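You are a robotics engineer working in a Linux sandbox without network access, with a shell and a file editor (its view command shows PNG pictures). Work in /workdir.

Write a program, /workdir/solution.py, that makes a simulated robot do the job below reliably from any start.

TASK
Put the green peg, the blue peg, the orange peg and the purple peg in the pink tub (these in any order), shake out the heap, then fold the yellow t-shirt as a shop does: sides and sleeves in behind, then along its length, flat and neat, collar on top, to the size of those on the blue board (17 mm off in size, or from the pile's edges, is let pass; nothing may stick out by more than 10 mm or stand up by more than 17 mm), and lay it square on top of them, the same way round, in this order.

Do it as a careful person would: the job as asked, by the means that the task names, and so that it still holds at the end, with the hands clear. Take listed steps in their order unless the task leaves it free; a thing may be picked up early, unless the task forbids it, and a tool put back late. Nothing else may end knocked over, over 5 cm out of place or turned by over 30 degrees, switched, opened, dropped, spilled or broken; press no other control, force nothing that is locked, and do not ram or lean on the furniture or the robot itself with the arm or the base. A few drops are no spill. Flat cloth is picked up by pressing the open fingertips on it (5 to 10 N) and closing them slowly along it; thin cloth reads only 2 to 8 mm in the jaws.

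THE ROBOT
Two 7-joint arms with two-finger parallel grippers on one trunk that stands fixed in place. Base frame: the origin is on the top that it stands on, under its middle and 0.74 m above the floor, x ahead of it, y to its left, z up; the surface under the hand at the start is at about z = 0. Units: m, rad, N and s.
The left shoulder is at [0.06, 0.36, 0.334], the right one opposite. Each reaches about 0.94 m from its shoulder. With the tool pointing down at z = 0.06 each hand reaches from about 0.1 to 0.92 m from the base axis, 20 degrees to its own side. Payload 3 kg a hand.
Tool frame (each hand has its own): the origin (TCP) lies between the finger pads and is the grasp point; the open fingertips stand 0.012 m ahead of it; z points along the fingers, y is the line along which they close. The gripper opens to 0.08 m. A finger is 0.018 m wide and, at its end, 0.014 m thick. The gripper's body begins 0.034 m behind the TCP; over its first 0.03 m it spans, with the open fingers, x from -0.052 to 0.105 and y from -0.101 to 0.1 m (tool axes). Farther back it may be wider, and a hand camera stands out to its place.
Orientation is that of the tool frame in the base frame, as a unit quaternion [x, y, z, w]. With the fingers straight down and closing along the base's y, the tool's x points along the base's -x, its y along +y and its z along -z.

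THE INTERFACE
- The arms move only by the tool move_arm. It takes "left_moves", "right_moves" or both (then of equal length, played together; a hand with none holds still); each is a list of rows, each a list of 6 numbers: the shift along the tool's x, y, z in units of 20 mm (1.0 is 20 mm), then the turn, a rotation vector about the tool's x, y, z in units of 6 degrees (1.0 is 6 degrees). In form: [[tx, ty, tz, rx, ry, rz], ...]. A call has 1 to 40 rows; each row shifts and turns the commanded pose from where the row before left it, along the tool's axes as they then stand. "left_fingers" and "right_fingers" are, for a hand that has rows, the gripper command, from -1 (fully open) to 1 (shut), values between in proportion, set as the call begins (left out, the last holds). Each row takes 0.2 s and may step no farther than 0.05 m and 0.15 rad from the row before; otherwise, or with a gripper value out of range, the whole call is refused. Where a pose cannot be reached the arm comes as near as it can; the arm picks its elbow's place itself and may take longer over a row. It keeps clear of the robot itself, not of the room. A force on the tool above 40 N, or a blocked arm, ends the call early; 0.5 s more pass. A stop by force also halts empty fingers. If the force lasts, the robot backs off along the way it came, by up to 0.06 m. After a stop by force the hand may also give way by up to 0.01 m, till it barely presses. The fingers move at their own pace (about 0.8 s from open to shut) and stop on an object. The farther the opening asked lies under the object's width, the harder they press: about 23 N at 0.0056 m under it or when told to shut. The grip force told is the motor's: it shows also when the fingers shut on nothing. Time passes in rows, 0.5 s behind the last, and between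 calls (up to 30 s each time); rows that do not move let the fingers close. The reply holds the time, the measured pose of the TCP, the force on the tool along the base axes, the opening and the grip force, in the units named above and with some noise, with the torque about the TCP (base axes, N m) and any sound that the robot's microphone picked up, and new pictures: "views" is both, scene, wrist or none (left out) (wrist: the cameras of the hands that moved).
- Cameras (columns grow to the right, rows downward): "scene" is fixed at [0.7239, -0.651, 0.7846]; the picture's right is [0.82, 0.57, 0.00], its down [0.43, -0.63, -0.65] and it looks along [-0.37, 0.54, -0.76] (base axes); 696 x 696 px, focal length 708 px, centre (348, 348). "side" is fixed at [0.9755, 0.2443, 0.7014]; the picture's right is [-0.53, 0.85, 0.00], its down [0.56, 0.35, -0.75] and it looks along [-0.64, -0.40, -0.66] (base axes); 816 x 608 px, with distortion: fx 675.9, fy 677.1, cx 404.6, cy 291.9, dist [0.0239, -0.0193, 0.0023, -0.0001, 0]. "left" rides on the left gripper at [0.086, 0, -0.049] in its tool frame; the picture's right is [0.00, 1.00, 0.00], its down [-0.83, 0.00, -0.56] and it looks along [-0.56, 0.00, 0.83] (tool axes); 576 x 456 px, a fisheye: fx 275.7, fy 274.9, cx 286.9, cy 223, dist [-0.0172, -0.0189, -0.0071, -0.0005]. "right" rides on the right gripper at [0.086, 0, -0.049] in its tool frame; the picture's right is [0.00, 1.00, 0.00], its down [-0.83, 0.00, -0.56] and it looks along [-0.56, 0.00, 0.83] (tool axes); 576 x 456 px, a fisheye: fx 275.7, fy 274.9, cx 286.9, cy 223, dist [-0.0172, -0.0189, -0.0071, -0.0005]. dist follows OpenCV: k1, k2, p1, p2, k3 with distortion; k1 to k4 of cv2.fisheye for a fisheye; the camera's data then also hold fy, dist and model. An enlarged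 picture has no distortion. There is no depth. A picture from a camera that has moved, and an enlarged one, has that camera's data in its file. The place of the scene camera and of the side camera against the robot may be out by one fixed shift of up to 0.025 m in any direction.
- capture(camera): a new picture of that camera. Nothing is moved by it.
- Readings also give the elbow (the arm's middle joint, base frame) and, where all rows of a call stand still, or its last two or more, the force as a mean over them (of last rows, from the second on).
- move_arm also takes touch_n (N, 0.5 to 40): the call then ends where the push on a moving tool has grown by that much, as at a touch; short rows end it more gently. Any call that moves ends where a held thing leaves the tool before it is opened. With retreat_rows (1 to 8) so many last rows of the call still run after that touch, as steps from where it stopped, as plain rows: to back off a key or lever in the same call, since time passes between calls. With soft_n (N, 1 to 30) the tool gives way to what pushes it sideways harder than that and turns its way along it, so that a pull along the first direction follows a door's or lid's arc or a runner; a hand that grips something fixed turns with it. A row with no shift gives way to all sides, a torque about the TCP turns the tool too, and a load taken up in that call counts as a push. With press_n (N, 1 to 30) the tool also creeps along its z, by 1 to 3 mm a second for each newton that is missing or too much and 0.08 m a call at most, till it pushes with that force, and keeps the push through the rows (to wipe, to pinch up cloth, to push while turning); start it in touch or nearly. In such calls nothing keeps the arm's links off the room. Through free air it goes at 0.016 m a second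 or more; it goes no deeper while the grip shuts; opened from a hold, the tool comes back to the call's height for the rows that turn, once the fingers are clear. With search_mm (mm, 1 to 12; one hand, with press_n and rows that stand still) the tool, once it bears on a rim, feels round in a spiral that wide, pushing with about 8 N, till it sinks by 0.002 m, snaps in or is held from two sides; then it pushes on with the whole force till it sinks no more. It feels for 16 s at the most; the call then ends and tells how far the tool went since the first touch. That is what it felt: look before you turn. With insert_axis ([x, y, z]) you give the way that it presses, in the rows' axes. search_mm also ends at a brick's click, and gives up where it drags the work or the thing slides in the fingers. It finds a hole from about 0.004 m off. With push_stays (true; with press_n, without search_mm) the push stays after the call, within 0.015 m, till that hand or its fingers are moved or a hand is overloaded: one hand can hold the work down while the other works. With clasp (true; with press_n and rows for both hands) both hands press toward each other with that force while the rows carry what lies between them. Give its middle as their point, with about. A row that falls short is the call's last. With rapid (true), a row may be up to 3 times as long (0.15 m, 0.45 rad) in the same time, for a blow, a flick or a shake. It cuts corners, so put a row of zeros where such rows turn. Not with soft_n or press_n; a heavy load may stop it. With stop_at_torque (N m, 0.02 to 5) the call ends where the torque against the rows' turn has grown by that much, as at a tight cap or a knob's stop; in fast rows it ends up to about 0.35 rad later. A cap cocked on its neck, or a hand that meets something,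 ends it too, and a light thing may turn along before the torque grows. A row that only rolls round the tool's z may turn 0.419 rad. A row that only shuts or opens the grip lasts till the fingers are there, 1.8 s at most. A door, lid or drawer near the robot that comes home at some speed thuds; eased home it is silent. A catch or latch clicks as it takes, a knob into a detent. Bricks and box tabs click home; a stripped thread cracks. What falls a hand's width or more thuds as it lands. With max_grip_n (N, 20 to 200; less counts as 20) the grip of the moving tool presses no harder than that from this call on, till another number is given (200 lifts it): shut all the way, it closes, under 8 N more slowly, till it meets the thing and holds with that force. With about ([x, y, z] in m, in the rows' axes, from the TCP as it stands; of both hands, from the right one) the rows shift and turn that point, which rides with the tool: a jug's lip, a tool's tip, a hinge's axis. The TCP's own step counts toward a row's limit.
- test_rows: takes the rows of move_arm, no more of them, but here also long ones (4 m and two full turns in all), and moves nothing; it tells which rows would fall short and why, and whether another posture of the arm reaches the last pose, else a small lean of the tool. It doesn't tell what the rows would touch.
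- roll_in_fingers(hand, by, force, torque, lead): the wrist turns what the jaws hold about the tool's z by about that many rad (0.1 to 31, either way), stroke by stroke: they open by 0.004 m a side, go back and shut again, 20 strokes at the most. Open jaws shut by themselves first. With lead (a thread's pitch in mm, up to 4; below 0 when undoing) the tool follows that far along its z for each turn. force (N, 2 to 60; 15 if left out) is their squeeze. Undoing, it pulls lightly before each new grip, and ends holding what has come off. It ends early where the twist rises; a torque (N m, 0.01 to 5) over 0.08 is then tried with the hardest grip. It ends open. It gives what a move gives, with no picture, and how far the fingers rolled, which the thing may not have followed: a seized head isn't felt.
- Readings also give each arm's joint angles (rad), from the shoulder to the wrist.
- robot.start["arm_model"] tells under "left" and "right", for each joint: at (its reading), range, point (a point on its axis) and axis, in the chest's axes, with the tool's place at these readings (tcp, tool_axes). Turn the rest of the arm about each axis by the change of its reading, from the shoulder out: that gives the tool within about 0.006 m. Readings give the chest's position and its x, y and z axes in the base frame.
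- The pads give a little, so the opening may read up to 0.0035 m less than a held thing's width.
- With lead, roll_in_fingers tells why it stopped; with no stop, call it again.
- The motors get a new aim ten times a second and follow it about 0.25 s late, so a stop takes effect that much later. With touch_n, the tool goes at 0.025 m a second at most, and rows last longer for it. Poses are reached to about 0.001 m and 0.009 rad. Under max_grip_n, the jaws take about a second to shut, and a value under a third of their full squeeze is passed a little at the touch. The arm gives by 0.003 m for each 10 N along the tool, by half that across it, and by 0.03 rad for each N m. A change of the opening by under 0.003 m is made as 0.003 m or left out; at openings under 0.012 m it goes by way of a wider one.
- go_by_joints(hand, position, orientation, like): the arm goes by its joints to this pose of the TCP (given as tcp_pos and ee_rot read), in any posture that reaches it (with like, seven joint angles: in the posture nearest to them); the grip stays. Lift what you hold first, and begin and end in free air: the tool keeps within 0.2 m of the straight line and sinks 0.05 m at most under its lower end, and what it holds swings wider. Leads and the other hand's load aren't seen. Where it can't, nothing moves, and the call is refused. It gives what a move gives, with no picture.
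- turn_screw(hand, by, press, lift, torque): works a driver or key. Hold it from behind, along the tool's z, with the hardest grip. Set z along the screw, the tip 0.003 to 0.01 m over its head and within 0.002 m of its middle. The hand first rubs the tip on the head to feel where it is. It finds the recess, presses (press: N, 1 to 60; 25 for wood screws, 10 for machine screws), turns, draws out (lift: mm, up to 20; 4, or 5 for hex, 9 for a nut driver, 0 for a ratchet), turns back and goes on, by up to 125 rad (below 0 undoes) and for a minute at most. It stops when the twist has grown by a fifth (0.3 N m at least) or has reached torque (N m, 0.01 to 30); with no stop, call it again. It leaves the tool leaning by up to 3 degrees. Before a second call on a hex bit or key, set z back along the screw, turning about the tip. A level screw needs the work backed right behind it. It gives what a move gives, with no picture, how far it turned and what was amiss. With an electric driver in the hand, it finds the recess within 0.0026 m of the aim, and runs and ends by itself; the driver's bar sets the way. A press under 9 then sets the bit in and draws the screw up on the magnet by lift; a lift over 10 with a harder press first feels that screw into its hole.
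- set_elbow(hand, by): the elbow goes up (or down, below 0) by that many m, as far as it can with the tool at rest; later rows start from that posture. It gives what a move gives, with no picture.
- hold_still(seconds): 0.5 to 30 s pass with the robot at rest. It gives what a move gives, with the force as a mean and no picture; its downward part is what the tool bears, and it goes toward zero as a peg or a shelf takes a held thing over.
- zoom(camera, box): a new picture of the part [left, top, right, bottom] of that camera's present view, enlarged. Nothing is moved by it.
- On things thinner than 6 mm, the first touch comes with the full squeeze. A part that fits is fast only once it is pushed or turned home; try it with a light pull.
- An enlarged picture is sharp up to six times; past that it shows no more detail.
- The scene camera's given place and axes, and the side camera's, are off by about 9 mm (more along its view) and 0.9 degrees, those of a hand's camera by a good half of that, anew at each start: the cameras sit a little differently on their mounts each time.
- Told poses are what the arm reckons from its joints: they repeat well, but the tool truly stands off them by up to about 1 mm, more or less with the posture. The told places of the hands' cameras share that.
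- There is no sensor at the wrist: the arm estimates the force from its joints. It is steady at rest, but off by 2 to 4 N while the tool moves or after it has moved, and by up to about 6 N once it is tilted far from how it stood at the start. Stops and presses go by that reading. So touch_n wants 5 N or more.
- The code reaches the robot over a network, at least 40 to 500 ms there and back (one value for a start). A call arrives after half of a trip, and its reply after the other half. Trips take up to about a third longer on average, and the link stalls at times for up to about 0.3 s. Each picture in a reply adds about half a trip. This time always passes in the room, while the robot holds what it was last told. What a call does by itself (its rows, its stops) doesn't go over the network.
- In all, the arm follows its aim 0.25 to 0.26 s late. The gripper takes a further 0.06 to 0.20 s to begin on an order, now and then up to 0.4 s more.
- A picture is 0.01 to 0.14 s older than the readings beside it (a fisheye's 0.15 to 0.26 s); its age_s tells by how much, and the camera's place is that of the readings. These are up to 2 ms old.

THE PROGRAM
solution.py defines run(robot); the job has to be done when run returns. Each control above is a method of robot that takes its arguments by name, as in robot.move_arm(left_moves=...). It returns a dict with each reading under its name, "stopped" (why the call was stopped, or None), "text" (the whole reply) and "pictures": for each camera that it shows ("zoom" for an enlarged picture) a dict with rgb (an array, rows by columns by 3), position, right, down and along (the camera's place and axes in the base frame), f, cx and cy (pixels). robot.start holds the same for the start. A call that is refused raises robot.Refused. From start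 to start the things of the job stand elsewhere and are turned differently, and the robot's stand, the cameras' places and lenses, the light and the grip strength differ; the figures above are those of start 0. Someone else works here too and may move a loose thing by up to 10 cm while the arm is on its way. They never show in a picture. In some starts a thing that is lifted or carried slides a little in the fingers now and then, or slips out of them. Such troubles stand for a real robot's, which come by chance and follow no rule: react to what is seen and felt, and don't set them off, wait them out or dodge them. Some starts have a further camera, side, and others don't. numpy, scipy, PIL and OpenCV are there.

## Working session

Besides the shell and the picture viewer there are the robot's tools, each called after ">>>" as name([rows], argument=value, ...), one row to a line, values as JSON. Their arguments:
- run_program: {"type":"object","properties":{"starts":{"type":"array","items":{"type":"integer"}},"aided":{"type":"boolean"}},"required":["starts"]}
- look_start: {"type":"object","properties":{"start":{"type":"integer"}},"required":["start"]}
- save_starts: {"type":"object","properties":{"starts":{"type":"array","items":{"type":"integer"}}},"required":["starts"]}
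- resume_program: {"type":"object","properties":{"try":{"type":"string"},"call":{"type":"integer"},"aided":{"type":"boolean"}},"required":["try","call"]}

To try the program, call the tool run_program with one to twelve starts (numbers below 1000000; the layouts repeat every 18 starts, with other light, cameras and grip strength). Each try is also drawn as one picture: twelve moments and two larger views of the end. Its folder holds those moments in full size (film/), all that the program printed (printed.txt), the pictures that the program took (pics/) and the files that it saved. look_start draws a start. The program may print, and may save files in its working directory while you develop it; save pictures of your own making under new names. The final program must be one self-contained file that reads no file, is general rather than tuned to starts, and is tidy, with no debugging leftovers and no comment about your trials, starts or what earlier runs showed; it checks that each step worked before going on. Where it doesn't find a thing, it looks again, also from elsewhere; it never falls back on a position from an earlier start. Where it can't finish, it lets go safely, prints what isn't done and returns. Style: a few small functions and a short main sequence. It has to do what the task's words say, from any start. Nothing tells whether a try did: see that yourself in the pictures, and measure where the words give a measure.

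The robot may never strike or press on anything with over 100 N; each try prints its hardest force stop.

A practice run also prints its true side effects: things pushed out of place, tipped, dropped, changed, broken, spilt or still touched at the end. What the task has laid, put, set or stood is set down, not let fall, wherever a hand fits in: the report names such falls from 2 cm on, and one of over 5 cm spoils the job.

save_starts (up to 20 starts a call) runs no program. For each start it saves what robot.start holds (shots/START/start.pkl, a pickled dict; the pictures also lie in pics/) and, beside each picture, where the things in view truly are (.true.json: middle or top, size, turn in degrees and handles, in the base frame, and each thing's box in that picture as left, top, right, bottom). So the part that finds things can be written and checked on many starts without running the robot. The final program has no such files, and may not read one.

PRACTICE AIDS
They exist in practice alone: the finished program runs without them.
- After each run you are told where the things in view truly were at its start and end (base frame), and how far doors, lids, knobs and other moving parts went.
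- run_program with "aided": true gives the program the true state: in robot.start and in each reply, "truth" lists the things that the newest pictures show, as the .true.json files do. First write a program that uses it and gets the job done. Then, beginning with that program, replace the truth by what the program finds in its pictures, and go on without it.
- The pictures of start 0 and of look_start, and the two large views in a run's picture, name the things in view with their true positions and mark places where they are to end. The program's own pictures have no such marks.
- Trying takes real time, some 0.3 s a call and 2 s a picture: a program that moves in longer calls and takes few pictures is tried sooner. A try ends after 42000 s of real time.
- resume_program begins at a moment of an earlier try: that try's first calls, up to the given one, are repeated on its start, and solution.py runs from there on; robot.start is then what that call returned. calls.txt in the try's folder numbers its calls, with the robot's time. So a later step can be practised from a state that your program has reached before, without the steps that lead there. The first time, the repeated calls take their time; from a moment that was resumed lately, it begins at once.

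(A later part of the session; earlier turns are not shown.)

>>> run_program(starts=[198,219,202,207,209,211], aided=true)

```text
start 198: the program ran to its end; ended at 297 s after 100 calls; force stops 0; side effects: ts shirt is still touched; picture: runs/020_start198/film.png
truly, at the start (base frame, m): green peg middle [0.622, 0.008, 0.009], turned 157.0 degrees; tub top [0.553, -0.319, 0.004], turned 114.0 degrees; blue peg middle [0.556, 0.096, 0.009], turned 135.0 degrees; orange peg middle [0.479, 0.177, 0.009], turned 149.0 degrees; purple peg middle [0.545, -0.037, 0.009], turned -84.0 degrees; yellow t-shirt middle [0.464, -0.528, 0.032], its own corners (two of the hem, then the upper outer ends) [[0.522, -0.473, 0.001], [0.471, -0.526, 0.001], [0.362, -0.484, 0.001], [0.555, -0.551, 0.001]], the middle of its top edge [0.385, -0.565, 0.005], 21% lying open; pink tub middle [0.553, -0.319, 0.028], turned 114.0 degrees; folded white t-shirt middle [0.262, 0.258, 0.039], turned 135.0 degrees; folded red t-shirt middle [0.264, 0.258, 0.018], turned 132.0 degrees; laundry board middle [0.266, 0.258, 0.004], turned 133.0 degrees; washing basin middle [0.765, -0.215, 0.03], turned 133.0 degrees
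truly, at the end (base frame, m): green peg middle [0.533, -0.31, 0.013], turned 68.0 degrees; tub top [0.553, -0.319, 0.004], turned 114.0 degrees; blue peg middle [0.566, -0.326, 0.013], turned 69.0 degrees; orange peg middle [0.543, -0.34, 0.03], turned 159.0 degrees; purple peg middle [0.556, -0.305, 0.03], turned -19.0 degrees; yellow t-shirt middle [0.379, -0.036, 0.009], its own corners (two of the hem, then the upper outer ends) [[0.534, 0.091, 0.002], [0.48, 0.129, 0.002], [0.337, -0.104, 0.004], [0.36, -0.123, 0.007]], the middle of its top edge [0.261, -0.17, 0.002], 47% lying open; folded red t-shirt middle [0.264, 0.258, 0.018], turned 132.0 degrees; laundry board middle [0.266, 0.258, 0.004], turned 133.0 degrees; folded white t-shirt middle [0.262, 0.258, 0.039], turned 135.0 degrees; pink tub middle [0.553, -0.319, 0.028], turned 114.0 degrees; washing basin middle [0.765, -0.215, 0.03], turned 133.0 degrees
STOP 101 TimeoutError('watchdog') ['fold_shirt', 'stack', 'follow', 'play', 'call']
calls 101 real 4959

start 219: the program ran to its end; ended at 305 s after 106 calls; force stops 4, the hardest at 57 N; side effects: none; picture: runs/020_start219/film.png
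truly, at the start (base frame, m): green peg middle [0.543, -0.052, 0.009], turned 146.0 degrees; tub top [0.489, -0.373, 0.004], turned 153.0 degrees; blue peg middle [0.47, 0.006, 0.009], turned 152.0 degrees; orange peg middle [0.388, 0.094, 0.009], turned 28.0 degrees; purple peg middle [0.477, -0.124, 0.009], turned 151.0 degrees; yellow t-shirt middle [0.452, -0.627, 0.032], its own corners (two of the hem, then the upper outer ends) [[0.504, -0.567, 0.001], [0.46, -0.625, 0.001], [0.346, -0.595, 0.001], [0.546, -0.64, 0.001]], the middle of its top edge [0.378, -0.673, 0.005], 21% lying open; pink tub middle [0.489, -0.373, 0.028], turned 153.0 degrees; washing basin middle [0.679, -0.221, 0.03], turned 135.0 degrees; folded white t-shirt middle [0.168, 0.155, 0.039], turned 119.0 degrees; folded red t-shirt middle [0.172, 0.154, 0.018], turned 116.0 degrees
truly, at the end (base frame, m): green peg middle [0.482, -0.352, 0.013], turned -162.0 degrees; tub top [0.489, -0.373, 0.004], turned 153.0 degrees; blue peg middle [0.496, -0.385, 0.013], turned -162.0 degrees; orange peg middle [0.469, -0.377, 0.03], turned 106.0 degrees; purple peg middle [0.504, -0.363, 0.03], turned 109.0 degrees; yellow t-shirt middle [0.354, -0.075, 0.009], its own corners (two of the hem, then the upper outer ends) [[0.542, 0.054, 0.002], [0.489, 0.112, 0.001], [0.304, -0.166, 0.002], [0.301, -0.153, 0.016]], the middle of its top edge [0.214, -0.215, 0.002], 50% lying open; pink tub middle [0.489, -0.373, 0.028], turned 153.0 degrees; washing basin middle [0.679, -0.221, 0.03], turned 135.0 degrees
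Looking again: a move was stopped: stopped in row 8 (right hand): the force on the tool passed its limit at 50 N (the readings are from after the stop); the commanded pose is now the measured one.
Looking again: a move was stopped: stopped in row 8 (right hand): the force on the tool passed its limit at 57 N (the readings are from after the stop); the commanded pose is now the measured one.
calls 106 real 4483

start 202: the program ran to its end; ended at 304 s after 105 calls; force stops 1, the hardest at 51 N; side effects: ts shirt is still touched; picture: runs/020_start202/film.png
truly, at the start (base frame, m): green peg middle [0.561, -0.073, 0.009], turned 160.0 degrees; tub top [0.527, -0.421, 0.004], turned 135.0 degrees; blue peg middle [0.469, 0.011, 0.009], turned 123.0 degrees; orange peg middle [0.413, 0.098, 0.009], turned 134.0 degrees; purple peg middle [0.42, -0.09, 0.009], turned 149.0 degrees; yellow t-shirt middle [0.427, -0.616, 0.032], its own corners (two of the hem, then the upper outer ends) [[0.479, -0.556, 0.001], [0.434, -0.613, 0.001], [0.321, -0.582, 0.001], [0.521, -0.63, 0.001]], the middle of its top edge [0.352, -0.66, 0.005], 21% lying open; pink tub middle [0.527, -0.421, 0.028], turned 135.0 degrees; washing basin middle [0.687, -0.283, 0.03], turned 141.0 degrees
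truly, at the end (base frame, m): green peg middle [0.509, -0.416, 0.013], turned 90.0 degrees; tub top [0.527, -0.421, 0.004], turned 135.0 degrees; blue peg middle [0.547, -0.42, 0.013], turned 90.0 degrees; orange peg middle [0.53, -0.438, 0.03], turned -179.0 degrees; purple peg middle [0.528, -0.404, 0.03], turned -180.0 degrees; yellow t-shirt middle [0.176, 0.151, 0.061], its own corners (two of the hem, then the upper outer ends) [[0.134, 0.044, 0.067], [0.053, 0.223, 0.002], [0.104, 0.149, 0.062], [0.148, 0.113, 0.054]], the middle of its top edge [0.09, 0.078, 0.052], 30% lying open; folded white t-shirt middle [0.174, 0.136, 0.039], turned 121.0 degrees; folded red t-shirt middle [0.177, 0.136, 0.018], turned 119.0 degrees; laundry board middle [0.178, 0.135, 0.004], turned 120.0 degrees
STOP 106 TimeoutError('watchdog') ['fold_shirt', 'stack', 'lay_down', 'lay_down', 'follow', 'play', 'call']
calls 106 real 4848

start 207: the program ran to its end; ended at 305 s after 100 calls; force stops 0; side effects: ts shirt is still touched; picture: runs/020_start207/film.png
truly, at the start (base frame, m): green peg middle [0.625, 0.013, 0.009], turned 131.0 degrees; tub top [0.568, -0.315, 0.004], turned 124.0 degrees; blue peg middle [0.534, 0.085, 0.009], turned 171.0 degrees; orange peg middle [0.48, 0.149, 0.009], turned 146.0 degrees; purple peg middle [0.496, -0.135, 0.009], turned 49.0 degrees; yellow t-shirt middle [0.499, -0.551, 0.032], its own corners (two of the hem, then the upper outer ends) [[0.536, -0.481, 0.001], [0.505, -0.548, 0.001], [0.388, -0.543, 0.001], [0.593, -0.544, 0.001]], the middle of its top edge [0.436, -0.612, 0.005], 21% lying open; pink tub middle [0.568, -0.315, 0.028], turned 124.0 degrees; folded white t-shirt middle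 [0.259, 0.276, 0.039], turned 139.0 degrees
truly, at the end (base frame, m): green peg middle [0.549, -0.305, 0.013], turned 78.0 degrees; tub top [0.568, -0.315, 0.004], turned 124.0 degrees; blue peg middle [0.586, -0.314, 0.013], turned -100.0 degrees; orange peg middle [0.563, -0.335, 0.03], turned 167.0 degrees; purple peg middle [0.57, -0.299, 0.03], turned -12.0 degrees; yellow t-shirt middle [0.167, 0.199, 0.171], its own corners (two of the hem, then the upper outer ends) [[0.215, 0.181, 0.06], [0.1, 0.266, 0.074], [0.119, 0.236, 0.094], [0.168, 0.211, 0.124]], the middle of its top edge [0.178, 0.176, 0.067], 12% lying open; folded white t-shirt middle [0.259, 0.276, 0.039], turned 139.0 degrees; folded red t-shirt middle [0.262, 0.273, 0.018], turned 136.0 degrees; laundry board middle [0.263, 0.276, 0.004], turned 137.0 degrees
STOP 101 TimeoutError('watchdog') ['fold_shirt', 'stack', 'lay_down', 'lay_down', 'follow', 'play', 'call']
calls 101 real 4837

start 209: the program ran to its end; ended at 347 s after 121 calls; force stops 1, the hardest at 55 N; side effects: none; picture: runs/020_start209/film.png
truly, at the start (base frame, m): green peg middle [0.618, 0.0, 0.009], turned 135.0 degrees; tub top [0.564, -0.328, 0.004], turned 144.0 degrees; blue peg middle [0.539, 0.123, 0.009], turned 24.0 degrees; orange peg middle [0.481, -0.003, 0.009], turned -164.0 degrees; purple peg middle [0.523, -0.102, 0.009], turned 113.0 degrees; yellow t-shirt middle [0.49, -0.533, 0.032], its own corners (two of the hem, then the upper outer ends) [[0.514, -0.458, 0.001], [0.495, -0.528, 0.001], [0.38, -0.545, 0.001], [0.581, -0.509, 0.001]], the middle of its top edge [0.439, -0.604, 0.005], 21% lying open; pink tub middle [0.564, -0.328, 0.028], turned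 144.0 degrees; washing basin middle [0.726, -0.218, 0.03], turned 136.0 degrees
truly, at the end (base frame, m): green peg middle [0.549, -0.325, 0.013], turned 97.0 degrees; tub top [0.564, -0.328, 0.004], turned 144.0 degrees; blue peg middle [0.576, -0.326, 0.013], turned 98.0 degrees; orange peg middle [0.568, -0.342, 0.03], turned -172.0 degrees; purple peg middle [0.562, -0.312, 0.03], turned -171.0 degrees; yellow t-shirt middle [0.383, -0.051, 0.008], its own corners (two of the hem, then the upper outer ends) [[0.524, 0.123, 0.002], [0.475, 0.164, 0.002], [0.335, -0.143, 0.001], [0.31, -0.131, 0.007]], the middle of its top edge [0.278, -0.219, 0.002], 51% lying open; folded white t-shirt middle [0.214, 0.203, 0.039], turned 161.0 degrees; folded red t-shirt middle [0.216, 0.206, 0.018], turned 158.0 degrees; laundry board middle [0.218, 0.205, 0.004], turned 160.0 degrees; pink tub middle [0.564, -0.328, 0.028], turned 144.0 degrees; washing basin middle [0.726, -0.218, 0.03], turned 136.0 degrees
Looking again: there is no room for the hands.
Looking again: there is no room for the hands.
calls 121 real 4777

start 211: the program ran to its end; ended at 298 s after 102 calls; force stops 1, the hardest at 62 N; side effects: ts shirt is still touched; picture: runs/020_start211/film.png
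truly, at the start (base frame, m): green peg middle [0.635, 0.015, 0.009], turned 168.0 degrees; tub top [0.561, -0.334, 0.004], turned 138.0 degrees; blue peg middle [0.575, 0.07, 0.009], turned 82.0 degrees; orange peg middle [0.48, 0.144, 0.009], turned 126.0 degrees; purple peg middle [0.583, -0.033, 0.009], turned 155.0 degrees; yellow t-shirt middle [0.498, -0.54, 0.032], its own corners (two of the hem, then the upper outer ends) [[0.566, -0.501, 0.001], [0.505, -0.54, 0.001], [0.409, -0.474, 0.001], [0.581, -0.584, 0.001]], the middle of its top edge [0.412, -0.558, 0.005], 21% lying open; pink tub middle [0.561, -0.334, 0.028], turned 138.0 degrees; washing basin middle [0.726, -0.208, 0.03], turned 139.0 degrees; folded white t-shirt middle [0.237, 0.233, 0.039], turned 161.0 degrees
truly, at the end (base frame, m): green peg middle [0.547, -0.328, 0.013], turned 90.0 degrees; tub top [0.561, -0.334, 0.004], turned 138.0 degrees; blue peg middle [0.579, -0.336, 0.013], turned 90.0 degrees; orange peg middle [0.561, -0.355, 0.03], turned -178.0 degrees; purple peg middle [0.56, -0.319, 0.03], turned -179.0 degrees; yellow t-shirt middle [0.199, 0.131, 0.213], its own corners (two of the hem, then the upper outer ends) [[0.263, 0.136, 0.12], [0.098, 0.181, 0.122], [0.165, 0.138, 0.132], [0.195, 0.151, 0.157]], the middle of its top edge [0.208, 0.133, 0.098], 12% lying open; folded white t-shirt middle [0.237, 0.233, 0.039], turned 161.0 degrees; folded red t-shirt middle [0.239, 0.235, 0.018], turned 158.0 degrees; laundry board middle [0.241, 0.234, 0.004], turned 160.0 degrees
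truly, parts that move: brown carton back bottom flap turns from 90 (shut) to 0 (open) degrees: 0 at the start, 0 to 0 on the way, 0 at the end
STOP 103 TimeoutError('watchdog') ['fold_shirt', 'stack', 'lay_down', 'follow', 'play', 'call']
calls 103 real 4838
```

```bash
cd /workdir; cat dev/sl.sh; for s in 198 219 202 207 209 211; do echo "== $s"; grep -E "NEXT|PLAN|stopped|REFUSED|PILE" runs/020_start$s/log.txt | cut -c1-220; done
```

```text
#!/bin/bash
# sl.sh run [from-pattern] : compact log
f=/workdir/runs/$1/log.txt; l=$(grep -n "${2:-.}" $f | head -1 | cut -d: -f1)
tail -n +$l $f | grep -v "it has an f\|every row\| zoom " | sed 's/ el\[[^]]*\]//g; s/move_arm //; s/, 0\./,./g; s/\[0\./[./g; s/, -0\./,-./g; s/ real=[0-9]*//; s/\/play//; s/, /,/g' | awk '!(/SHIRT/ && $0==prev){print} /SHIRT/{prev=$0}'
== 198
   PILE [0.2607 0.2549] [0.234 0.192] 43.0 TRUE ([0.262, 0.258, 0.039], 135.0)
   PILE [0.2626 0.2555] [0.228 0.19 ] 43.3 TRUE ([0.262, 0.258, 0.039], 135.0)
   NEXT pull_out yaw 45.0 len 0.198 middle [ 0.459 -0.525] front False Site(hem=array([0.563, 0.108]), yaw=45, middle=array([ 0.40743651, -0.04756349]))
   PLAN #1 lack 0.000 cost 0 cpu 0.0
   NEXT spread yaw 45.0 len 0.234 middle [ 0.428 -0.437] front False Site(hem=array([0.563, 0.108]), yaw=45, middle=array([ 0.40743651, -0.04756349]))
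   PLAN #1 lack 0.000 cost 0 cpu 0.0
62 move_arm fold_shirt/spread/follow/play t=172.4 real=2367 stopped in row 4 (right hand): the force on the tool changed by as much as was asked; the commanded pose now lies on the row's line, as far along as the tool go
       ["stopped in row 4 (right hand): the force on the tool changed by as much as was asked; the commanded pose now lies on the row's line, as far along as the tool got"]
   NEXT lay_flat yaw 45.0 len 0.346 middle [ 0.437 -0.014] front True Site(hem=array([0.563, 0.108]), yaw=45, middle=array([ 0.40743651, -0.04756349]))
   PLAN #1 lack 0.000 cost 0 cpu 0.1
   NEXT fold_first_side yaw 43.5 len 0.448 middle [ 0.398 -0.049] front True Site(hem=array([0.563, 0.108]), yaw=45, middle=array([ 0.40743651, -0.04756349]))
   PLAN #1 lack 0.000 cost 1 cpu 0.1
   NEXT fold_second_side yaw 49.7 len 0.455 middle [ 0.408 -0.05 ] front True Site(hem=array([0.563, 0.108]), yaw=45, middle=array([ 0.40743651, -0.04756349]))
   PLAN #1 lack 0.000 cost 1 cpu 0.0
   NEXT stack yaw 47.7 len 0.451 middle [ 0.383 -0.026] front True Site(hem=array([0.563, 0.108]), yaw=45, middle=array([ 0.40743651, -0.04756349]))
   PILE [0.2628 0.2556] [0.228 0.19 ] 43.2 TRUE ([0.262, 0.258, 0.039], 135.0)
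   PLAN #1 lack 0.000 cost 2 cpu 0.5
== 219
20 move_arm put_pegs_away/put_peg/play t=64.1 real=326 stopped in row 2 (right hand): the force on the tool changed by as much as was asked; the commanded pose now lies on the row's line, as far along as the tool got | r
       ["stopped in row 2 (right hand): the force on the tool changed by as much as was asked; the commanded pose now lies on the row's line, as far along as the tool got"]
   PILE [0.1717 0.1569] [0.238 0.188] 27.3 TRUE ([0.168, 0.155, 0.039], 119.0)
   PILE [0.1677 0.1556] [0.228 0.188] 27.3 TRUE ([0.168, 0.155, 0.039], 119.0)
   NEXT pull_out yaw 45.0 len 0.206 middle [ 0.451 -0.623] front False Site(hem=array([0.536, 0.081]), yaw=45, middle=array([ 0.38043651, -0.07456349]))
   PLAN #1 lack 0.000 cost 1 cpu 0.0
   NEXT spread yaw 45.0 len 0.216 middle [ 0.406 -0.533] front False Site(hem=array([0.536, 0.081]), yaw=45, middle=array([ 0.38043651, -0.07456349]))
   PLAN #1 lack 0.000 cost 0 cpu 0.1
60 move_arm fold_shirt/spread/follow/play t=173.5 real=1877 stopped in row 4 (left hand): the force on the tool changed by as much as was asked; the commanded pose now lies on the row's line, as far along as the tool got
       ["stopped in row 4 (left hand): the force on the tool changed by as much as was asked; the commanded pose now lies on the row's line, as far along as the tool got"]
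   NEXT lay_flat yaw 45.0 len 0.330 middle [ 0.412 -0.039] front True Site(hem=array([0.536, 0.081]), yaw=45, middle=array([ 0.38043651, -0.07456349]))
   PLAN #1 lack 0.000 cost 0 cpu 0.0
   NEXT fold_first_side yaw 44.0 len 0.446 middle [ 0.37  -0.075] front True Site(hem=array([0.536, 0.081]), yaw=45, middle=array([ 0.38043651, -0.07456349]))
   PLAN #1 lack 0.000 cost 2 cpu 0.1
80 move_arm fold_first_side/pinch/shut/play t=236.5 real=3420 stopped in row 1 (right hand): the force on the tool passed its limit at 56 N (the readings are from after the stop); the commanded pose is now the measured o
       ['stops so far: 1, the hardest at 56 N', 'stopped in row 1 (right hand): the force on the tool passed its limit at 56 N (the readings are from after the stop); the commanded pose is now the measured one']
   NEXT fold_second_side yaw 44.8 len 0.446 middle [ 0.383 -0.084] front True Site(hem=array([0.536, 0.081]), yaw=45, middle=array([ 0.38043651, -0.07456349]))
   PLAN #1 lack 0.000 cost 4 cpu 0.1
88 move_arm fold_second_side/pinch/follow/play t=262.3 real=3872 stopped in row 8 (right hand): the force on the tool passed its limit at 50 N (the readings are from after the stop); the commanded pose is now the measure
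       ['stops so far: 2, the hardest at 56 N', 'stopped in row 8 (right hand): the force on the tool passed its limit at 50 N (the readings are from after the stop); the commanded pose is now the measured one']
   NEXT fold_second_side yaw 44.9 len 0.446 middle [ 0.383 -0.084] front True Site(hem=array([0.536, 0.081]), yaw=45, middle=array([ 0.38043651, -0.07456349]))
   PLAN #1 lack 0.000 cost 4 cpu 0.0
95 move_arm fold_second_side/pinch/follow/play t=279.8 real=4063 stopped in row 8 (right hand): the force on the tool passed its limit at 57 N (the readings are from after the stop); the commanded pose is now the measure
       ['stops so far: 3, the hardest at 57 N', 'stopped in row 8 (right hand): the force on the tool passed its limit at 57 N (the readings are from after the stop); the commanded pose is now the measured one']
   NEXT fold_second_side yaw 45.0 len 0.446 middle [ 0.383 -0.085] front True Site(hem=array([0.536, 0.081]), yaw=45, middle=array([ 0.38043651, -0.07456349]))
   PLAN #1 lack 0.000 cost 4 cpu 0.0
103 move_arm fold_second_side/pinch/shut/play t=297.4 real=4250 stopped in row 1 (right hand): the force on the tool passed its limit at 51 N (the readings are from after the stop); the commanded pose is now the measured
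       ['stops so far: 4, the hardest at 57 N', 'stopped in row 1 (right hand): the force on the tool passed its limit at 51 N (the readings are from after the stop); the commanded pose is now the measured one']
== 202
36 move_arm put_pegs_away/put_peg/play t=97.4 real=484 stopped in row 1 (right hand): the force on the tool changed by as much as was asked; the commanded pose now lies on the row's line, as far along as the tool got | r
       ["stopped in row 1 (right hand): the force on the tool changed by as much as was asked; the commanded pose now lies on the row's line, as far along as the tool got"]
   PILE [0.1759 0.1341] [0.24  0.188] 30.1 TRUE ([0.174, 0.136, 0.039], 121.0)
   PILE [0.1748 0.1358] [0.228 0.186] 30.1 TRUE ([0.174, 0.136, 0.039], 121.0)
   NEXT pull_out yaw 45.0 len 0.204 middle [ 0.425 -0.613] front False Site(hem=array([0.554, 0.072]), yaw=45, middle=array([ 0.39843651, -0.08356349]))
   PLAN #1 lack 0.000 cost 1 cpu 0.0
   NEXT spread yaw 45.0 len 0.214 middle [ 0.391 -0.534] front False Site(hem=array([0.554, 0.072]), yaw=45, middle=array([ 0.39843651, -0.08356349]))
   PLAN #1 lack 0.000 cost 0 cpu 0.0
59 move_arm fold_shirt/spread/follow/play t=166.6 real=1849 stopped in row 3 (right hand): the force on the tool changed by as much as was asked; the commanded pose now lies on the row's line, as far along as the tool go
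       ["stopped in row 3 (right hand): the force on the tool changed by as much as was asked; the commanded pose now lies on the row's line, as far along as the tool got"]
   NEXT lay_flat yaw 45.0 len 0.340 middle [ 0.433 -0.049] front True Site(hem=array([0.554, 0.072]), yaw=45, middle=array([ 0.39843651, -0.08356349]))
   PLAN #1 lack 0.000 cost 0 cpu 0.0
   NEXT fold_first_side yaw 44.8 len 0.448 middle [ 0.391 -0.088] front True Site(hem=array([0.554, 0.072]), yaw=45, middle=array([ 0.39843651, -0.08356349]))
   PLAN #1 lack 0.000 cost 1 cpu 0.1
   NEXT fold_second_side yaw 44.3 len 0.448 middle [ 0.401 -0.1  ] front True Site(hem=array([0.554, 0.072]), yaw=45, middle=array([ 0.39843651, -0.08356349]))
   PLAN #1 lack 0.000 cost 2 cpu 0.1
91 move_arm fold_second_side/pinch/shut/play t=262.2 real=3989 stopped in row 1 (right hand): the force on the tool passed its limit at 51 N (the readings are from after the stop); the commanded pose is now the measured 
       ['stops so far: 1, the hardest at 51 N', 'stopped in row 1 (right hand): the force on the tool passed its limit at 51 N (the readings are from after the stop); the commanded pose is now the measured one']
   NEXT stack yaw 43.2 len 0.452 middle [ 0.378 -0.072] front True Site(hem=array([0.554, 0.072]), yaw=45, middle=array([ 0.39843651, -0.08356349]))
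   PILE [0.1747 0.1363] [0.228 0.188] 29.9 TRUE ([0.174, 0.136, 0.039], 121.0)
   PLAN #1 lack 0.000 cost 8 cpu 1.9
== 207
   PILE [0.2561 0.2766] [0.23  0.202] 47.1 TRUE ([0.259, 0.276, 0.039], 139.0)
   PILE [0.2603 0.2764] [0.228  0.1886] 47.4 TRUE ([0.259, 0.276, 0.039], 139.0)
   NEXT pull_out yaw 50.0 len 0.218 middle [ 0.495 -0.549] front False Site(hem=array([0.554, 0.135]), yaw=50, middle=array([ 0.41258673, -0.03352978]))
   PLAN #1 lack 0.000 cost 0 cpu 0.0
   NEXT spread yaw 50.0 len 0.208 middle [ 0.443 -0.476] front False Site(hem=array([0.554, 0.135]), yaw=50, middle=array([ 0.41258673, -0.03352978]))
   PLAN #1 lack 0.000 cost 0 cpu 0.0
   NEXT lay_flat yaw 50.0 len 0.342 middle [0.44  0.007] front True Site(hem=array([0.554, 0.135]), yaw=50, middle=array([ 0.41258673, -0.03352978]))
   PLAN #1 lack 0.000 cost 1 cpu 0.1
   NEXT fold_first_side yaw 49.4 len 0.451 middle [ 0.401 -0.037] front True Site(hem=array([0.554, 0.135]), yaw=50, middle=array([ 0.41258673, -0.03352978]))
   PLAN #1 lack 0.000 cost 1 cpu 0.1
   NEXT fold_second_side yaw 52.1 len 0.450 middle [ 0.413 -0.042] front True Site(hem=array([0.554, 0.135]), yaw=50, middle=array([ 0.41258673, -0.03352978]))
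   PLAN #1 lack 0.000 cost 2 cpu 0.0
   NEXT stack yaw 49.8 len 0.452 middle [ 0.386 -0.018] front True Site(hem=array([0.554, 0.135]), yaw=50, middle=array([ 0.41258673, -0.03352978]))
   PILE [0.2612 0.2757] [0.228 0.19 ] 47.3 TRUE ([0.259, 0.276, 0.039], 139.0)
   PLAN #1 lack 0.000 cost 3 cpu 2.0
== 209
22 move_arm put_pegs_away/put_peg/play t=67.2 real=340 stopped in row 1 (right hand): the force on the tool changed by as much as was asked; the commanded pose now lies on the row's line, as far along as the tool got | r
       ["stopped in row 1 (right hand): the force on the tool changed by as much as was asked; the commanded pose now lies on the row's line, as far along as the tool got"]
39 move_arm put_pegs_away/put_peg/play t=104.8 real=525 stopped in row 1 (right hand): the force on the tool changed by as much as was asked; the commanded pose now lies on the row's line, as far along as the tool got | 
       ["stopped in row 1 (right hand): the force on the tool changed by as much as was asked; the commanded pose now lies on the row's line, as far along as the tool got"]
   PILE [0.2106 0.2048] [0.234 0.204] 69.8 TRUE ([0.214, 0.203, 0.039], 161.0)
   PILE [0.213  0.2044] [0.228 0.188] 69.7 TRUE ([0.214, 0.203, 0.039], 161.0)
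   NEXT pull_out yaw 50.0 len 0.228 middle [ 0.484 -0.531] front False Site(hem=array([0.563, 0.108]), yaw=50, middle=array([ 0.42158673, -0.06052978]))
   PLAN #1 lack 0.000 cost 1 cpu 0.0
   NEXT spread yaw 50.0 len 0.210 middle [ 0.414 -0.467] front False Site(hem=array([0.563, 0.108]), yaw=50, middle=array([ 0.42158673, -0.06052978]))
   PLAN #1 lack 0.000 cost 0 cpu 0.0
62 move_arm fold_shirt/spread/follow/play t=177.0 real=2036 stopped in row 4 (right hand): the force on the tool changed by as much as was asked; the commanded pose now lies on the row's line, as far along as the tool go
       ["stopped in row 4 (right hand): the force on the tool changed by as much as was asked; the commanded pose now lies on the row's line, as far along as the tool got"]
   NEXT lay_flat yaw 50.0 len 0.334 middle [ 0.452 -0.017] front True Site(hem=array([0.563, 0.108]), yaw=50, middle=array([ 0.42158673, -0.06052978]))
   PLAN #1 lack 0.000 cost 0 cpu 0.1
   NEXT fold_first_side yaw 50.6 len 0.451 middle [ 0.409 -0.067] front True Site(hem=array([0.563, 0.108]), yaw=50, middle=array([ 0.42158673, -0.06052978]))
   PLAN #1 lack 0.000 cost 1 cpu 0.0
   NEXT fold_second_side yaw 58.0 len 0.454 middle [ 0.417 -0.056] front True Site(hem=array([0.563, 0.108]), yaw=50, middle=array([ 0.42158673, -0.06052978]))
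   PLAN #1 lack 0.000 cost 0 cpu 0.0
90 move_arm fold_second_side/pinch/shut/play t=263.3 real=4178 stopped in row 1 (right hand): the force on the tool passed its limit at 55 N (the readings are from after the stop); the commanded pose is now the measured 
       ['stops so far: 1, the hardest at 55 N', 'stopped in row 1 (right hand): the force on the tool passed its limit at 55 N (the readings are from after the stop); the commanded pose is now the measured one']
   NEXT stack yaw 57.2 len 0.451 middle [ 0.389 -0.035] front True Site(hem=array([0.563, 0.108]), yaw=50, middle=array([ 0.42158673, -0.06052978]))
   PILE [0.2131 0.2031] [0.23  0.188] 69.4 TRUE ([0.214, 0.203, 0.039], 161.0)
   NEXT stack yaw 57.1 len 0.451 middle [ 0.389 -0.035] front True Site(hem=array([0.563, 0.108]), yaw=50, middle=array([ 0.42158673, -0.06052978]))
   PILE [0.2131 0.2041] [0.2286 0.188 ] 69.4 TRUE ([0.214, 0.203, 0.039], 161.0)
== 211
20 move_arm put_pegs_away/put_peg/play t=61.2 real=313 stopped in row 2 (right hand): the force on the tool changed by as much as was asked; the commanded pose now lies on the row's line, as far along as the tool got | r
       ["stopped in row 2 (right hand): the force on the tool changed by as much as was asked; the commanded pose now lies on the row's line, as far along as the tool got"]
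   PILE [0.2446 0.2357] [0.252 0.222] 69.4 TRUE ([0.237, 0.233, 0.039], 161.0)
   PILE [0.2441 0.2343] [0.236 0.2  ] 69.4 TRUE ([0.237, 0.233, 0.039], 161.0)
   NEXT pull_out yaw 45.0 len 0.186 middle [ 0.497 -0.536] front False Site(hem=array([0.572, 0.099]), yaw=45, middle=array([ 0.41643651, -0.05656349]))
   PLAN #1 lack 0.000 cost 0 cpu 0.0
48 move_arm pull_out/pinch/shut/play t=138.5 real=726 stopped in row 1 (right hand): the force on the tool passed its limit at 62 N (the readings are from after the stop); the commanded pose is now the measured one | r3 
       ['stops so far: 1, the hardest at 62 N', 'stopped in row 1 (right hand): the force on the tool passed its limit at 62 N (the readings are from after the stop); the commanded pose is now the measured one']
   NEXT spread yaw 45.0 len 0.218 middle [ 0.45  -0.445] front False Site(hem=array([0.572, 0.099]), yaw=45, middle=array([ 0.41643651, -0.05656349]))
   PLAN #1 lack 0.000 cost 0 cpu 0.0
59 move_arm fold_shirt/spread/follow/play t=170.4 real=1731 stopped in row 4 (right hand): the force on the tool changed by as much as was asked; the commanded pose now lies on the row's line, as far along as the tool go
       ['stops so far: 1, the hardest at 62 N', "stopped in row 4 (right hand): the force on the tool changed by as much as was asked; the commanded pose now lies on the row's line, as far along as the tool got"]
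   NEXT lay_flat yaw 45.0 len 0.340 middle [ 0.451 -0.025] front True Site(hem=array([0.572, 0.099]), yaw=45, middle=array([ 0.41643651, -0.05656349]))
   PLAN #1 lack 0.000 cost 1 cpu 0.0
   NEXT fold_first_side yaw 44.7 len 0.448 middle [ 0.405 -0.059] front True Site(hem=array([0.572, 0.099]), yaw=45, middle=array([ 0.41643651, -0.05656349]))
   PLAN #1 lack 0.000 cost 1 cpu 0.0
   NEXT fold_second_side yaw 49.7 len 0.450 middle [ 0.413 -0.061] front True Site(hem=array([0.572, 0.099]), yaw=45, middle=array([ 0.41643651, -0.05656349]))
   PLAN #1 lack 0.000 cost 2 cpu 0.0
   NEXT stack yaw 47.3 len 0.448 middle [ 0.39  -0.042] front True Site(hem=array([0.572, 0.099]), yaw=45, middle=array([ 0.41643651, -0.05656349]))
   PILE [0.2456 0.2353] [0.238 0.198] 69.4 TRUE ([0.237, 0.233, 0.039], 161.0)
   PLAN #1 lack 0.001 cost 35 cpu 2.4
```

```bash
cd /workdir; dev/sl.sh 020_start202 "NEXT fold_second" | cut -c1-900; echo; ls runs/020_start202 runs/020_start202/pics | head -80
```

```text
   NEXT fold_second_side yaw 44.3 len 0.448 middle [ 0.401 -0.1  ] front True Site(hem=array([.554,.072]),yaw=45,middle=array([ 0.39843651,-.08356349]))
87 ready/go/travel t=257.6  | l23 [.5788,.0136,.097] [-135,0,0] F[-0.2,-1.5,.2] g0.0504 0.1 | r23 [.2978,-.261,.101] [44,17,6] F[-1.8,1.0,.6] g0.05 0.1
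88 set_elbow plan_logged/approach/ready/raise_elbows t=259.7 
       ['left hand out of reach,approached as far as the arm can: row 1']
89 test_rows plan_logged/approach/ready/shortfall t=None 
   PLAN #1 lack 0.000 cost 2 cpu 0.1
       left [[.576,.012,.1,-136,0,0],[.576,.012,.012,-136,0,0],[.566,.023,.06,-136,0,0],[.482,.108,.16,-136,0,0],[.552,.036,.06,-136,0,0],[.576,.012,.026,-137,1,-26],[.608,-.02,.026,-131,-2,-21],[.608,-.02,.12,-135,0,0]]
       right [[.298,-.261,.1,44,17,6],[.298,-.261,.012,44,13,0],[.287,-.25,.06,45,19,0],[.204,-.166,.16,44,23,8],[.274,-.237,.06,45,19,2],[.298,-.261,.026,45,3,27],[.329,-.293,.026,44,-2,23],[.329,-.293,.12,44,10,5]]
90 fold_second_side/pinch/follow t=261.3  | l5 [.5763,.0118,.015] [-136,0,0] F[-0.3,-.9,5.4] g0.0504 0.0 | r5 [.2979,-.2605,.0166] [45,13,0] F[-2.4,.6,3.6] g0.05 0.1
91 fold_second_side/pinch/shut t=262.2 stopped in row 1 (right hand): the force on the tool passed its limit at 51 N (the readings are from after the stop); the commanded pose is now the measured one | l3 [.5764,.0109,.0151] [-136,0,0] F[.4,.4,2.1] g0.0329 1.0 | r3 [.2984,-.2604,.0159] [45,13,0] F[-2.7,-.6,9.9] g0.0325 1.0
       ['stops so far: 1,the hardest at 51 N','stopped in row 1 (right hand): the force on the tool passed its limit at 51 N (the readings are from after the stop); the commanded pose is now the measured one']
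      SHIRT {'centre': [.383,-.105,.006],'corners': [[.633,-.034,.005],[.463,.142,.002],[.17,-.153,.011],[.379,-.308,.007]],'top_z': 0.025,'own_corners': [[.633,-.034,.005],[.5,.1,.002],[.314,-.163,.008],[.408,-.292,.001]],'lies_open': 0.74,'neck': [.222,-.222,.002]}
92 fold_second_side/pinch/shut t=263.5  | l3 [.5766,.0111,.0152] [-136,0,0] F[.4,-.1,2.2] g0.0046 35.9 | r3 [.2986,-.2604,.0161] [45,13,0] F[-2.4,-1.7,8.0] g0.0035 33.6
       ['stops so far: 1,the hardest at 51 N']
      SHIRT {'centre': [.386,-.106,.007],'corners': [[.623,-.022,.006],[.47,.138,.007],[.178,-.162,.014],[.416,-.302,.022]],'top_z': 0.029,'own_corners': [[.623,-.022,.006],[.505,.096,.002],[.315,-.163,.008],[.403,-.291,.001]],'lies_open': 0.68,'neck': [.232,-.232,.002]}
93 lay_down/lay_down/follow t=267.1  | l14 [.5754,.0126,.0252] [-137,0,-26] F[-0.7,-.5,1.6] g0.0046 24.9 | r14 [.2982,-.2605,.0252] [45,3,27] F[-3.5,-2.2,-2.4] g0.0035 24.4
       ['stops so far: 1,the hardest at 51 N']
94 lay_down/lay_down/follow t=270.1  | l12 [.6083,-.0209,.1209] [-136,0,0] F[.3,.0,1.8] g0.0157 0.1 | r12 [.3288,-.2938,.1201] [44,10,5] F[-1.7,1.2,.9] g0.0157 0.1
       ['stops so far: 1,the hardest at 51 N']
95 look/go/travel t=275.1  | l22 [.2984,.66,.3178] [0,0,0] F[.3,.0,.6] g0.0157 0.0 | r22 [.4758,-.0448,.4224] [37,22,0] F[-0.6,1.3,-.4] g0.0157 0.2
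       ['stops so far: 1,the hardest at 51 N']
      SHIRT {'centre': [.368,-.087,.009],'corners': [[.594,.009,.004],[.469,.139,.003],[.178,-.159,.012],[.296,-.28,.008]],'top_z': 0.032,'own_corners': [[.548,.058,.002],[.505,.095,.002],[.317,-.16,.008],[.303,-.185,.007]],'lies_open': 0.5,'neck': [.229,-.227,.002]}
   NEXT stack yaw 43.2 len 0.452 middle [ 0.378 -0.072] front True Site(hem=array([.554,.072]),yaw=45,middle=array([ 0.39843651,-.08356349]))
97 look/go/travel t=278.3  | l11 [.2999,.6598,.3202] [0,0,0] F[.3,-.7,.8] g0.0157 0.0 | r11 [.2378,.2034,.3421] [47,22,0] F[-2.3,.5,1.7] g0.0157 0.0
       ['stops so far: 1,the hardest at 51 N']
   PILE [.1747 0.1363] [.228 0.188] 29.9 TRUE ([.174,.136,.039],121.0)
99 ready/go/travel t=288.5  | l34 [.3259,-.0181,.0988] [134,21,0] F[.1,-.2,-.7] g0.0546 0.0 | r34 [.4291,-.1233,.1014] [134,-21,0] F[-1.9,-.6,1.2] g0.0546 0.0
       ['stops so far: 1,the hardest at 51 N']
100 test_rows plan_logged/approach/ready/shortfall t=None 
   PLAN #1 lack 0.000 cost 8 cpu 1.9
       left [[.328,-.018,.1,-226,21,0],[.328,-.018,.012,-226,21,0],[.328,-.018,.08,-226,21,1],[.328,-.018,.3,-220,20,8],[.182,.062,.3,-212,-7,44],[.037,.141,.3,-238,-48,50],[.039,.143,.26,-241,-50,49],[.085,.169,.21,-239,-45,47],[.13,.195,.161,-235,-41,46],[.176,.221,.112,-227,-40,34],[.215,.244,.08,-219,-43,34],[.25,.264,.08,-224,-46,31],[.25,.264,.172,-233,-49,32]]
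       right [[.428,-.122,.1,134,-21,0],[.428,-.122,.012,134,-21,0],[.428,-.122,.08,134,-21,0],[.428,-.122,.3,134,-21,-2],[.268,-.053,.3,122,-27,-7],[.109,.017,.3,119,-45,4],[.111,.018,.26,121,-47,5],[.157,.044,.21,117,-43,-9],[.202,.07,.161,118,-37,-13],[.248,.097,.112,119,-38,-14],[.287,.119,.08,120,-42,-14],[.321,.139,.08,121,-46,-13],[.346,.096,.172,120,-32,-12]]
101 stack/pinch/follow t=290.2  | l5 [.3276,-.0182,.0174] [134,21,0] F[.2,-1.6,5.4] g0.0546 0.1 | r5 [.4284,-.121,.0179] [134,-21,0] F[-5.0,.5,9.3] g0.0546 0.6
       ['stops so far: 1,the hardest at 51 N']
102 stack/pinch/shut t=293.7  | l3 [.3279,-.0183,.0173] [134,21,0] F[-0.2,-.6,7.6] g0.0056 23.8 | r3 [.4289,-.1213,.0179] [134,-21,0] F[-4.0,-.1,11.3] g0.0053 23.4
       ['stops so far: 1,the hardest at 51 N']
      SHIRT {'centre': [.372,-.083,.009],'corners': [[.577,-.008,.008],[.449,.123,.009],[.197,-.14,.013],[.316,-.263,.006]],'top_z': 0.03,'own_corners': [[.532,.04,.002],[.484,.081,.002],[.336,-.143,.008],[.321,-.168,.007]],'lies_open': 0.45,'neck': [.248,-.209,.002]}
103 fold_shirt/stack/follow t=300.0  | l24 [.0372,.143,.2973] [122,-47,50] F[4.0,-4.6,2.8] g0.0053 21.6 | r24 [.108,.0149,.2979] [119,-45,4] F[-3.4,2.8,-1.6] g0.0053 22.6
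       ['stops so far: 1,the hardest at 51 N']
104 stack/lay_down/follow t=300.8  | l1 [.0396,.1429,.2602] [119,-50,49] F[4.0,-2.2,2.6] g0.0053 21.3 | r1 [.1105,.0178,.2598] [121,-46,5] F[-4.7,3.3,-3.1] g0.0053 23.3
       ['stops so far: 1,the hardest at 51 N']
      SHIRT {'centre': [.057,.09,.168],'corners': [[.03,.208,.082],[-0.035,.161,.104],[.06,-.011,.081],[.146,.043,.067]],'top_z': 0.273,'own_corners': [[.102,.042,.051],[.001,.202,.078],[.04,.122,.11],[.082,.081,.116]],'lies_open': 0.13,'neck': [.033,.07,.062]}
105 lay_down/lay_down/follow t=303.6  | l10 [.214,.2441,.0808] [140,-43,34] F[-0.2,-1.9,4.2] g0.0053 22.1 | r10 [.2873,.1197,.0812] [120,-43,-14] F[-4.9,1.9,-3.5] g0.0053 22.6
       ['stops so far: 1,the hardest at 51 N']
      SHIRT {'centre': [.176,.151,.061],'corners': [[.193,.268,.069],[.043,.197,.048],[.153,.003,.066],[.299,.115,.058]],'top_z': 0.093,'own_corners': [[.134,.044,.067],[.053,.223,.002],[.104,.149,.062],[.148,.113,.054]],'lies_open': 0.3,'neck': [.09,.078,.052]}
Traceback (most recent call last):
  File "solution.py",line 1228,in run
    try: (MAIN or _run)(Spy(robot))
         ~~~~~~~~~~~~~~^^^^^^^^^^^^
  File "solution.py",line 1237,in MAIN
    if fold_shirt(work,views) is None: return
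       ~~~~~~~~~~^^^^^^^^^^^^^
  File "solution.py",line 1148,in fold_shirt
    middle = step(work,shirt,site)
  File "solution.py",line 1119,in stack
    lay_down(work.arms,part(ways,4),.02)
    ~~~~~~~~^^^^^^^^^^^^^^^^^^^^^^^^^^^^^^^^
  File "solution.py",line 1224,in lay_down
    return _lay(arms,ways,*a,**k)
  File "solution.py",line 935,in lay_down
    arms.follow({hand: [way[-3]] * 2 + [*np.linspace(way[-3],way[-2],5),way[-2] + [0,0,.03,0,0,0],way[-1]]
    ~~~~~~~~~~~^^^^^^^^^^^^^^^^^^^^^^^^^^^^^^^^^^^^^^^^^^^^^^^^^^^^^^^^^^^^^^^^^^^^^^^^^^^^^^^^^^^^^^^^^^^^^^^^^^^^^
  File "solution.py",line 260,in follow
    self.play(self.route(waypoints,step),**options)
    ~~~~~~~~~^^^^^^^^^^^^^^^^^^^^^^^^^^^^^^^^^^^^^^^^
  File "solution.py",line 241,in play
    self.state = self.robot.move_arm(**self.rows(part(paths,0,40)),**fingers,**options,
                 ~~~~~~~~~~~~~~~~~~~^^^^^^^^^^^^^^^^^^^^^^^^^^^^^^^^^^^^^^^^^^^^^^^^^^^^^^^
  File "solution.py",line 1176,in call
    if time.time() - T0 > DEV.get('limit',4800) or DEV['n'] > 320: raise TimeoutError('watchdog')
                                                                    ^^^^^^^^^^^^^^^^^^^^^^^^^^^^^^
TimeoutError: watchdog


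runs/020_start202:
calls.txt
film
film.png
log.txt
look042.pkl
look044.pkl
look052.pkl
look065.pkl
look077.pkl
look086.pkl
look096.pkl
look098.pkl
pics
printed.txt
solution.py

runs/020_start202/pics:
000_left.json
000_left.png
000_right.json
000_right.png
000_scene.json
000_scene.png
000_side.json
000_side.png
001_left.json
001_left.png
001_right.json
001_right.png
002_left.json
002_left.png
002_right.json
002_right.png
004_left.json
004_left.png
004_right.json
004_right.png
005_left.json
005_left.png
005_right.json
005_right.png
007_left.json
007_left.png
007_right.json
007_right.png
008_left.json
008_left.png
008_right.json
008_right.png
013_right.json
013_right.png
019_left.json
019_left.png
019_right.json
019_right.png
024_right.json
024_right.png
030_left.json
030_left.png
030_right.json
030_right.png
035_right.json
035_right.png
041_left.json
041_left.png
041_right.json
041_right.png
046_right.json
046_right.png
052_left.json
052_left.png
052_right.json
052_right.png
053_left.json
053_left.png
053_right.json
053_right.png
055_left.json
055_left.png
```

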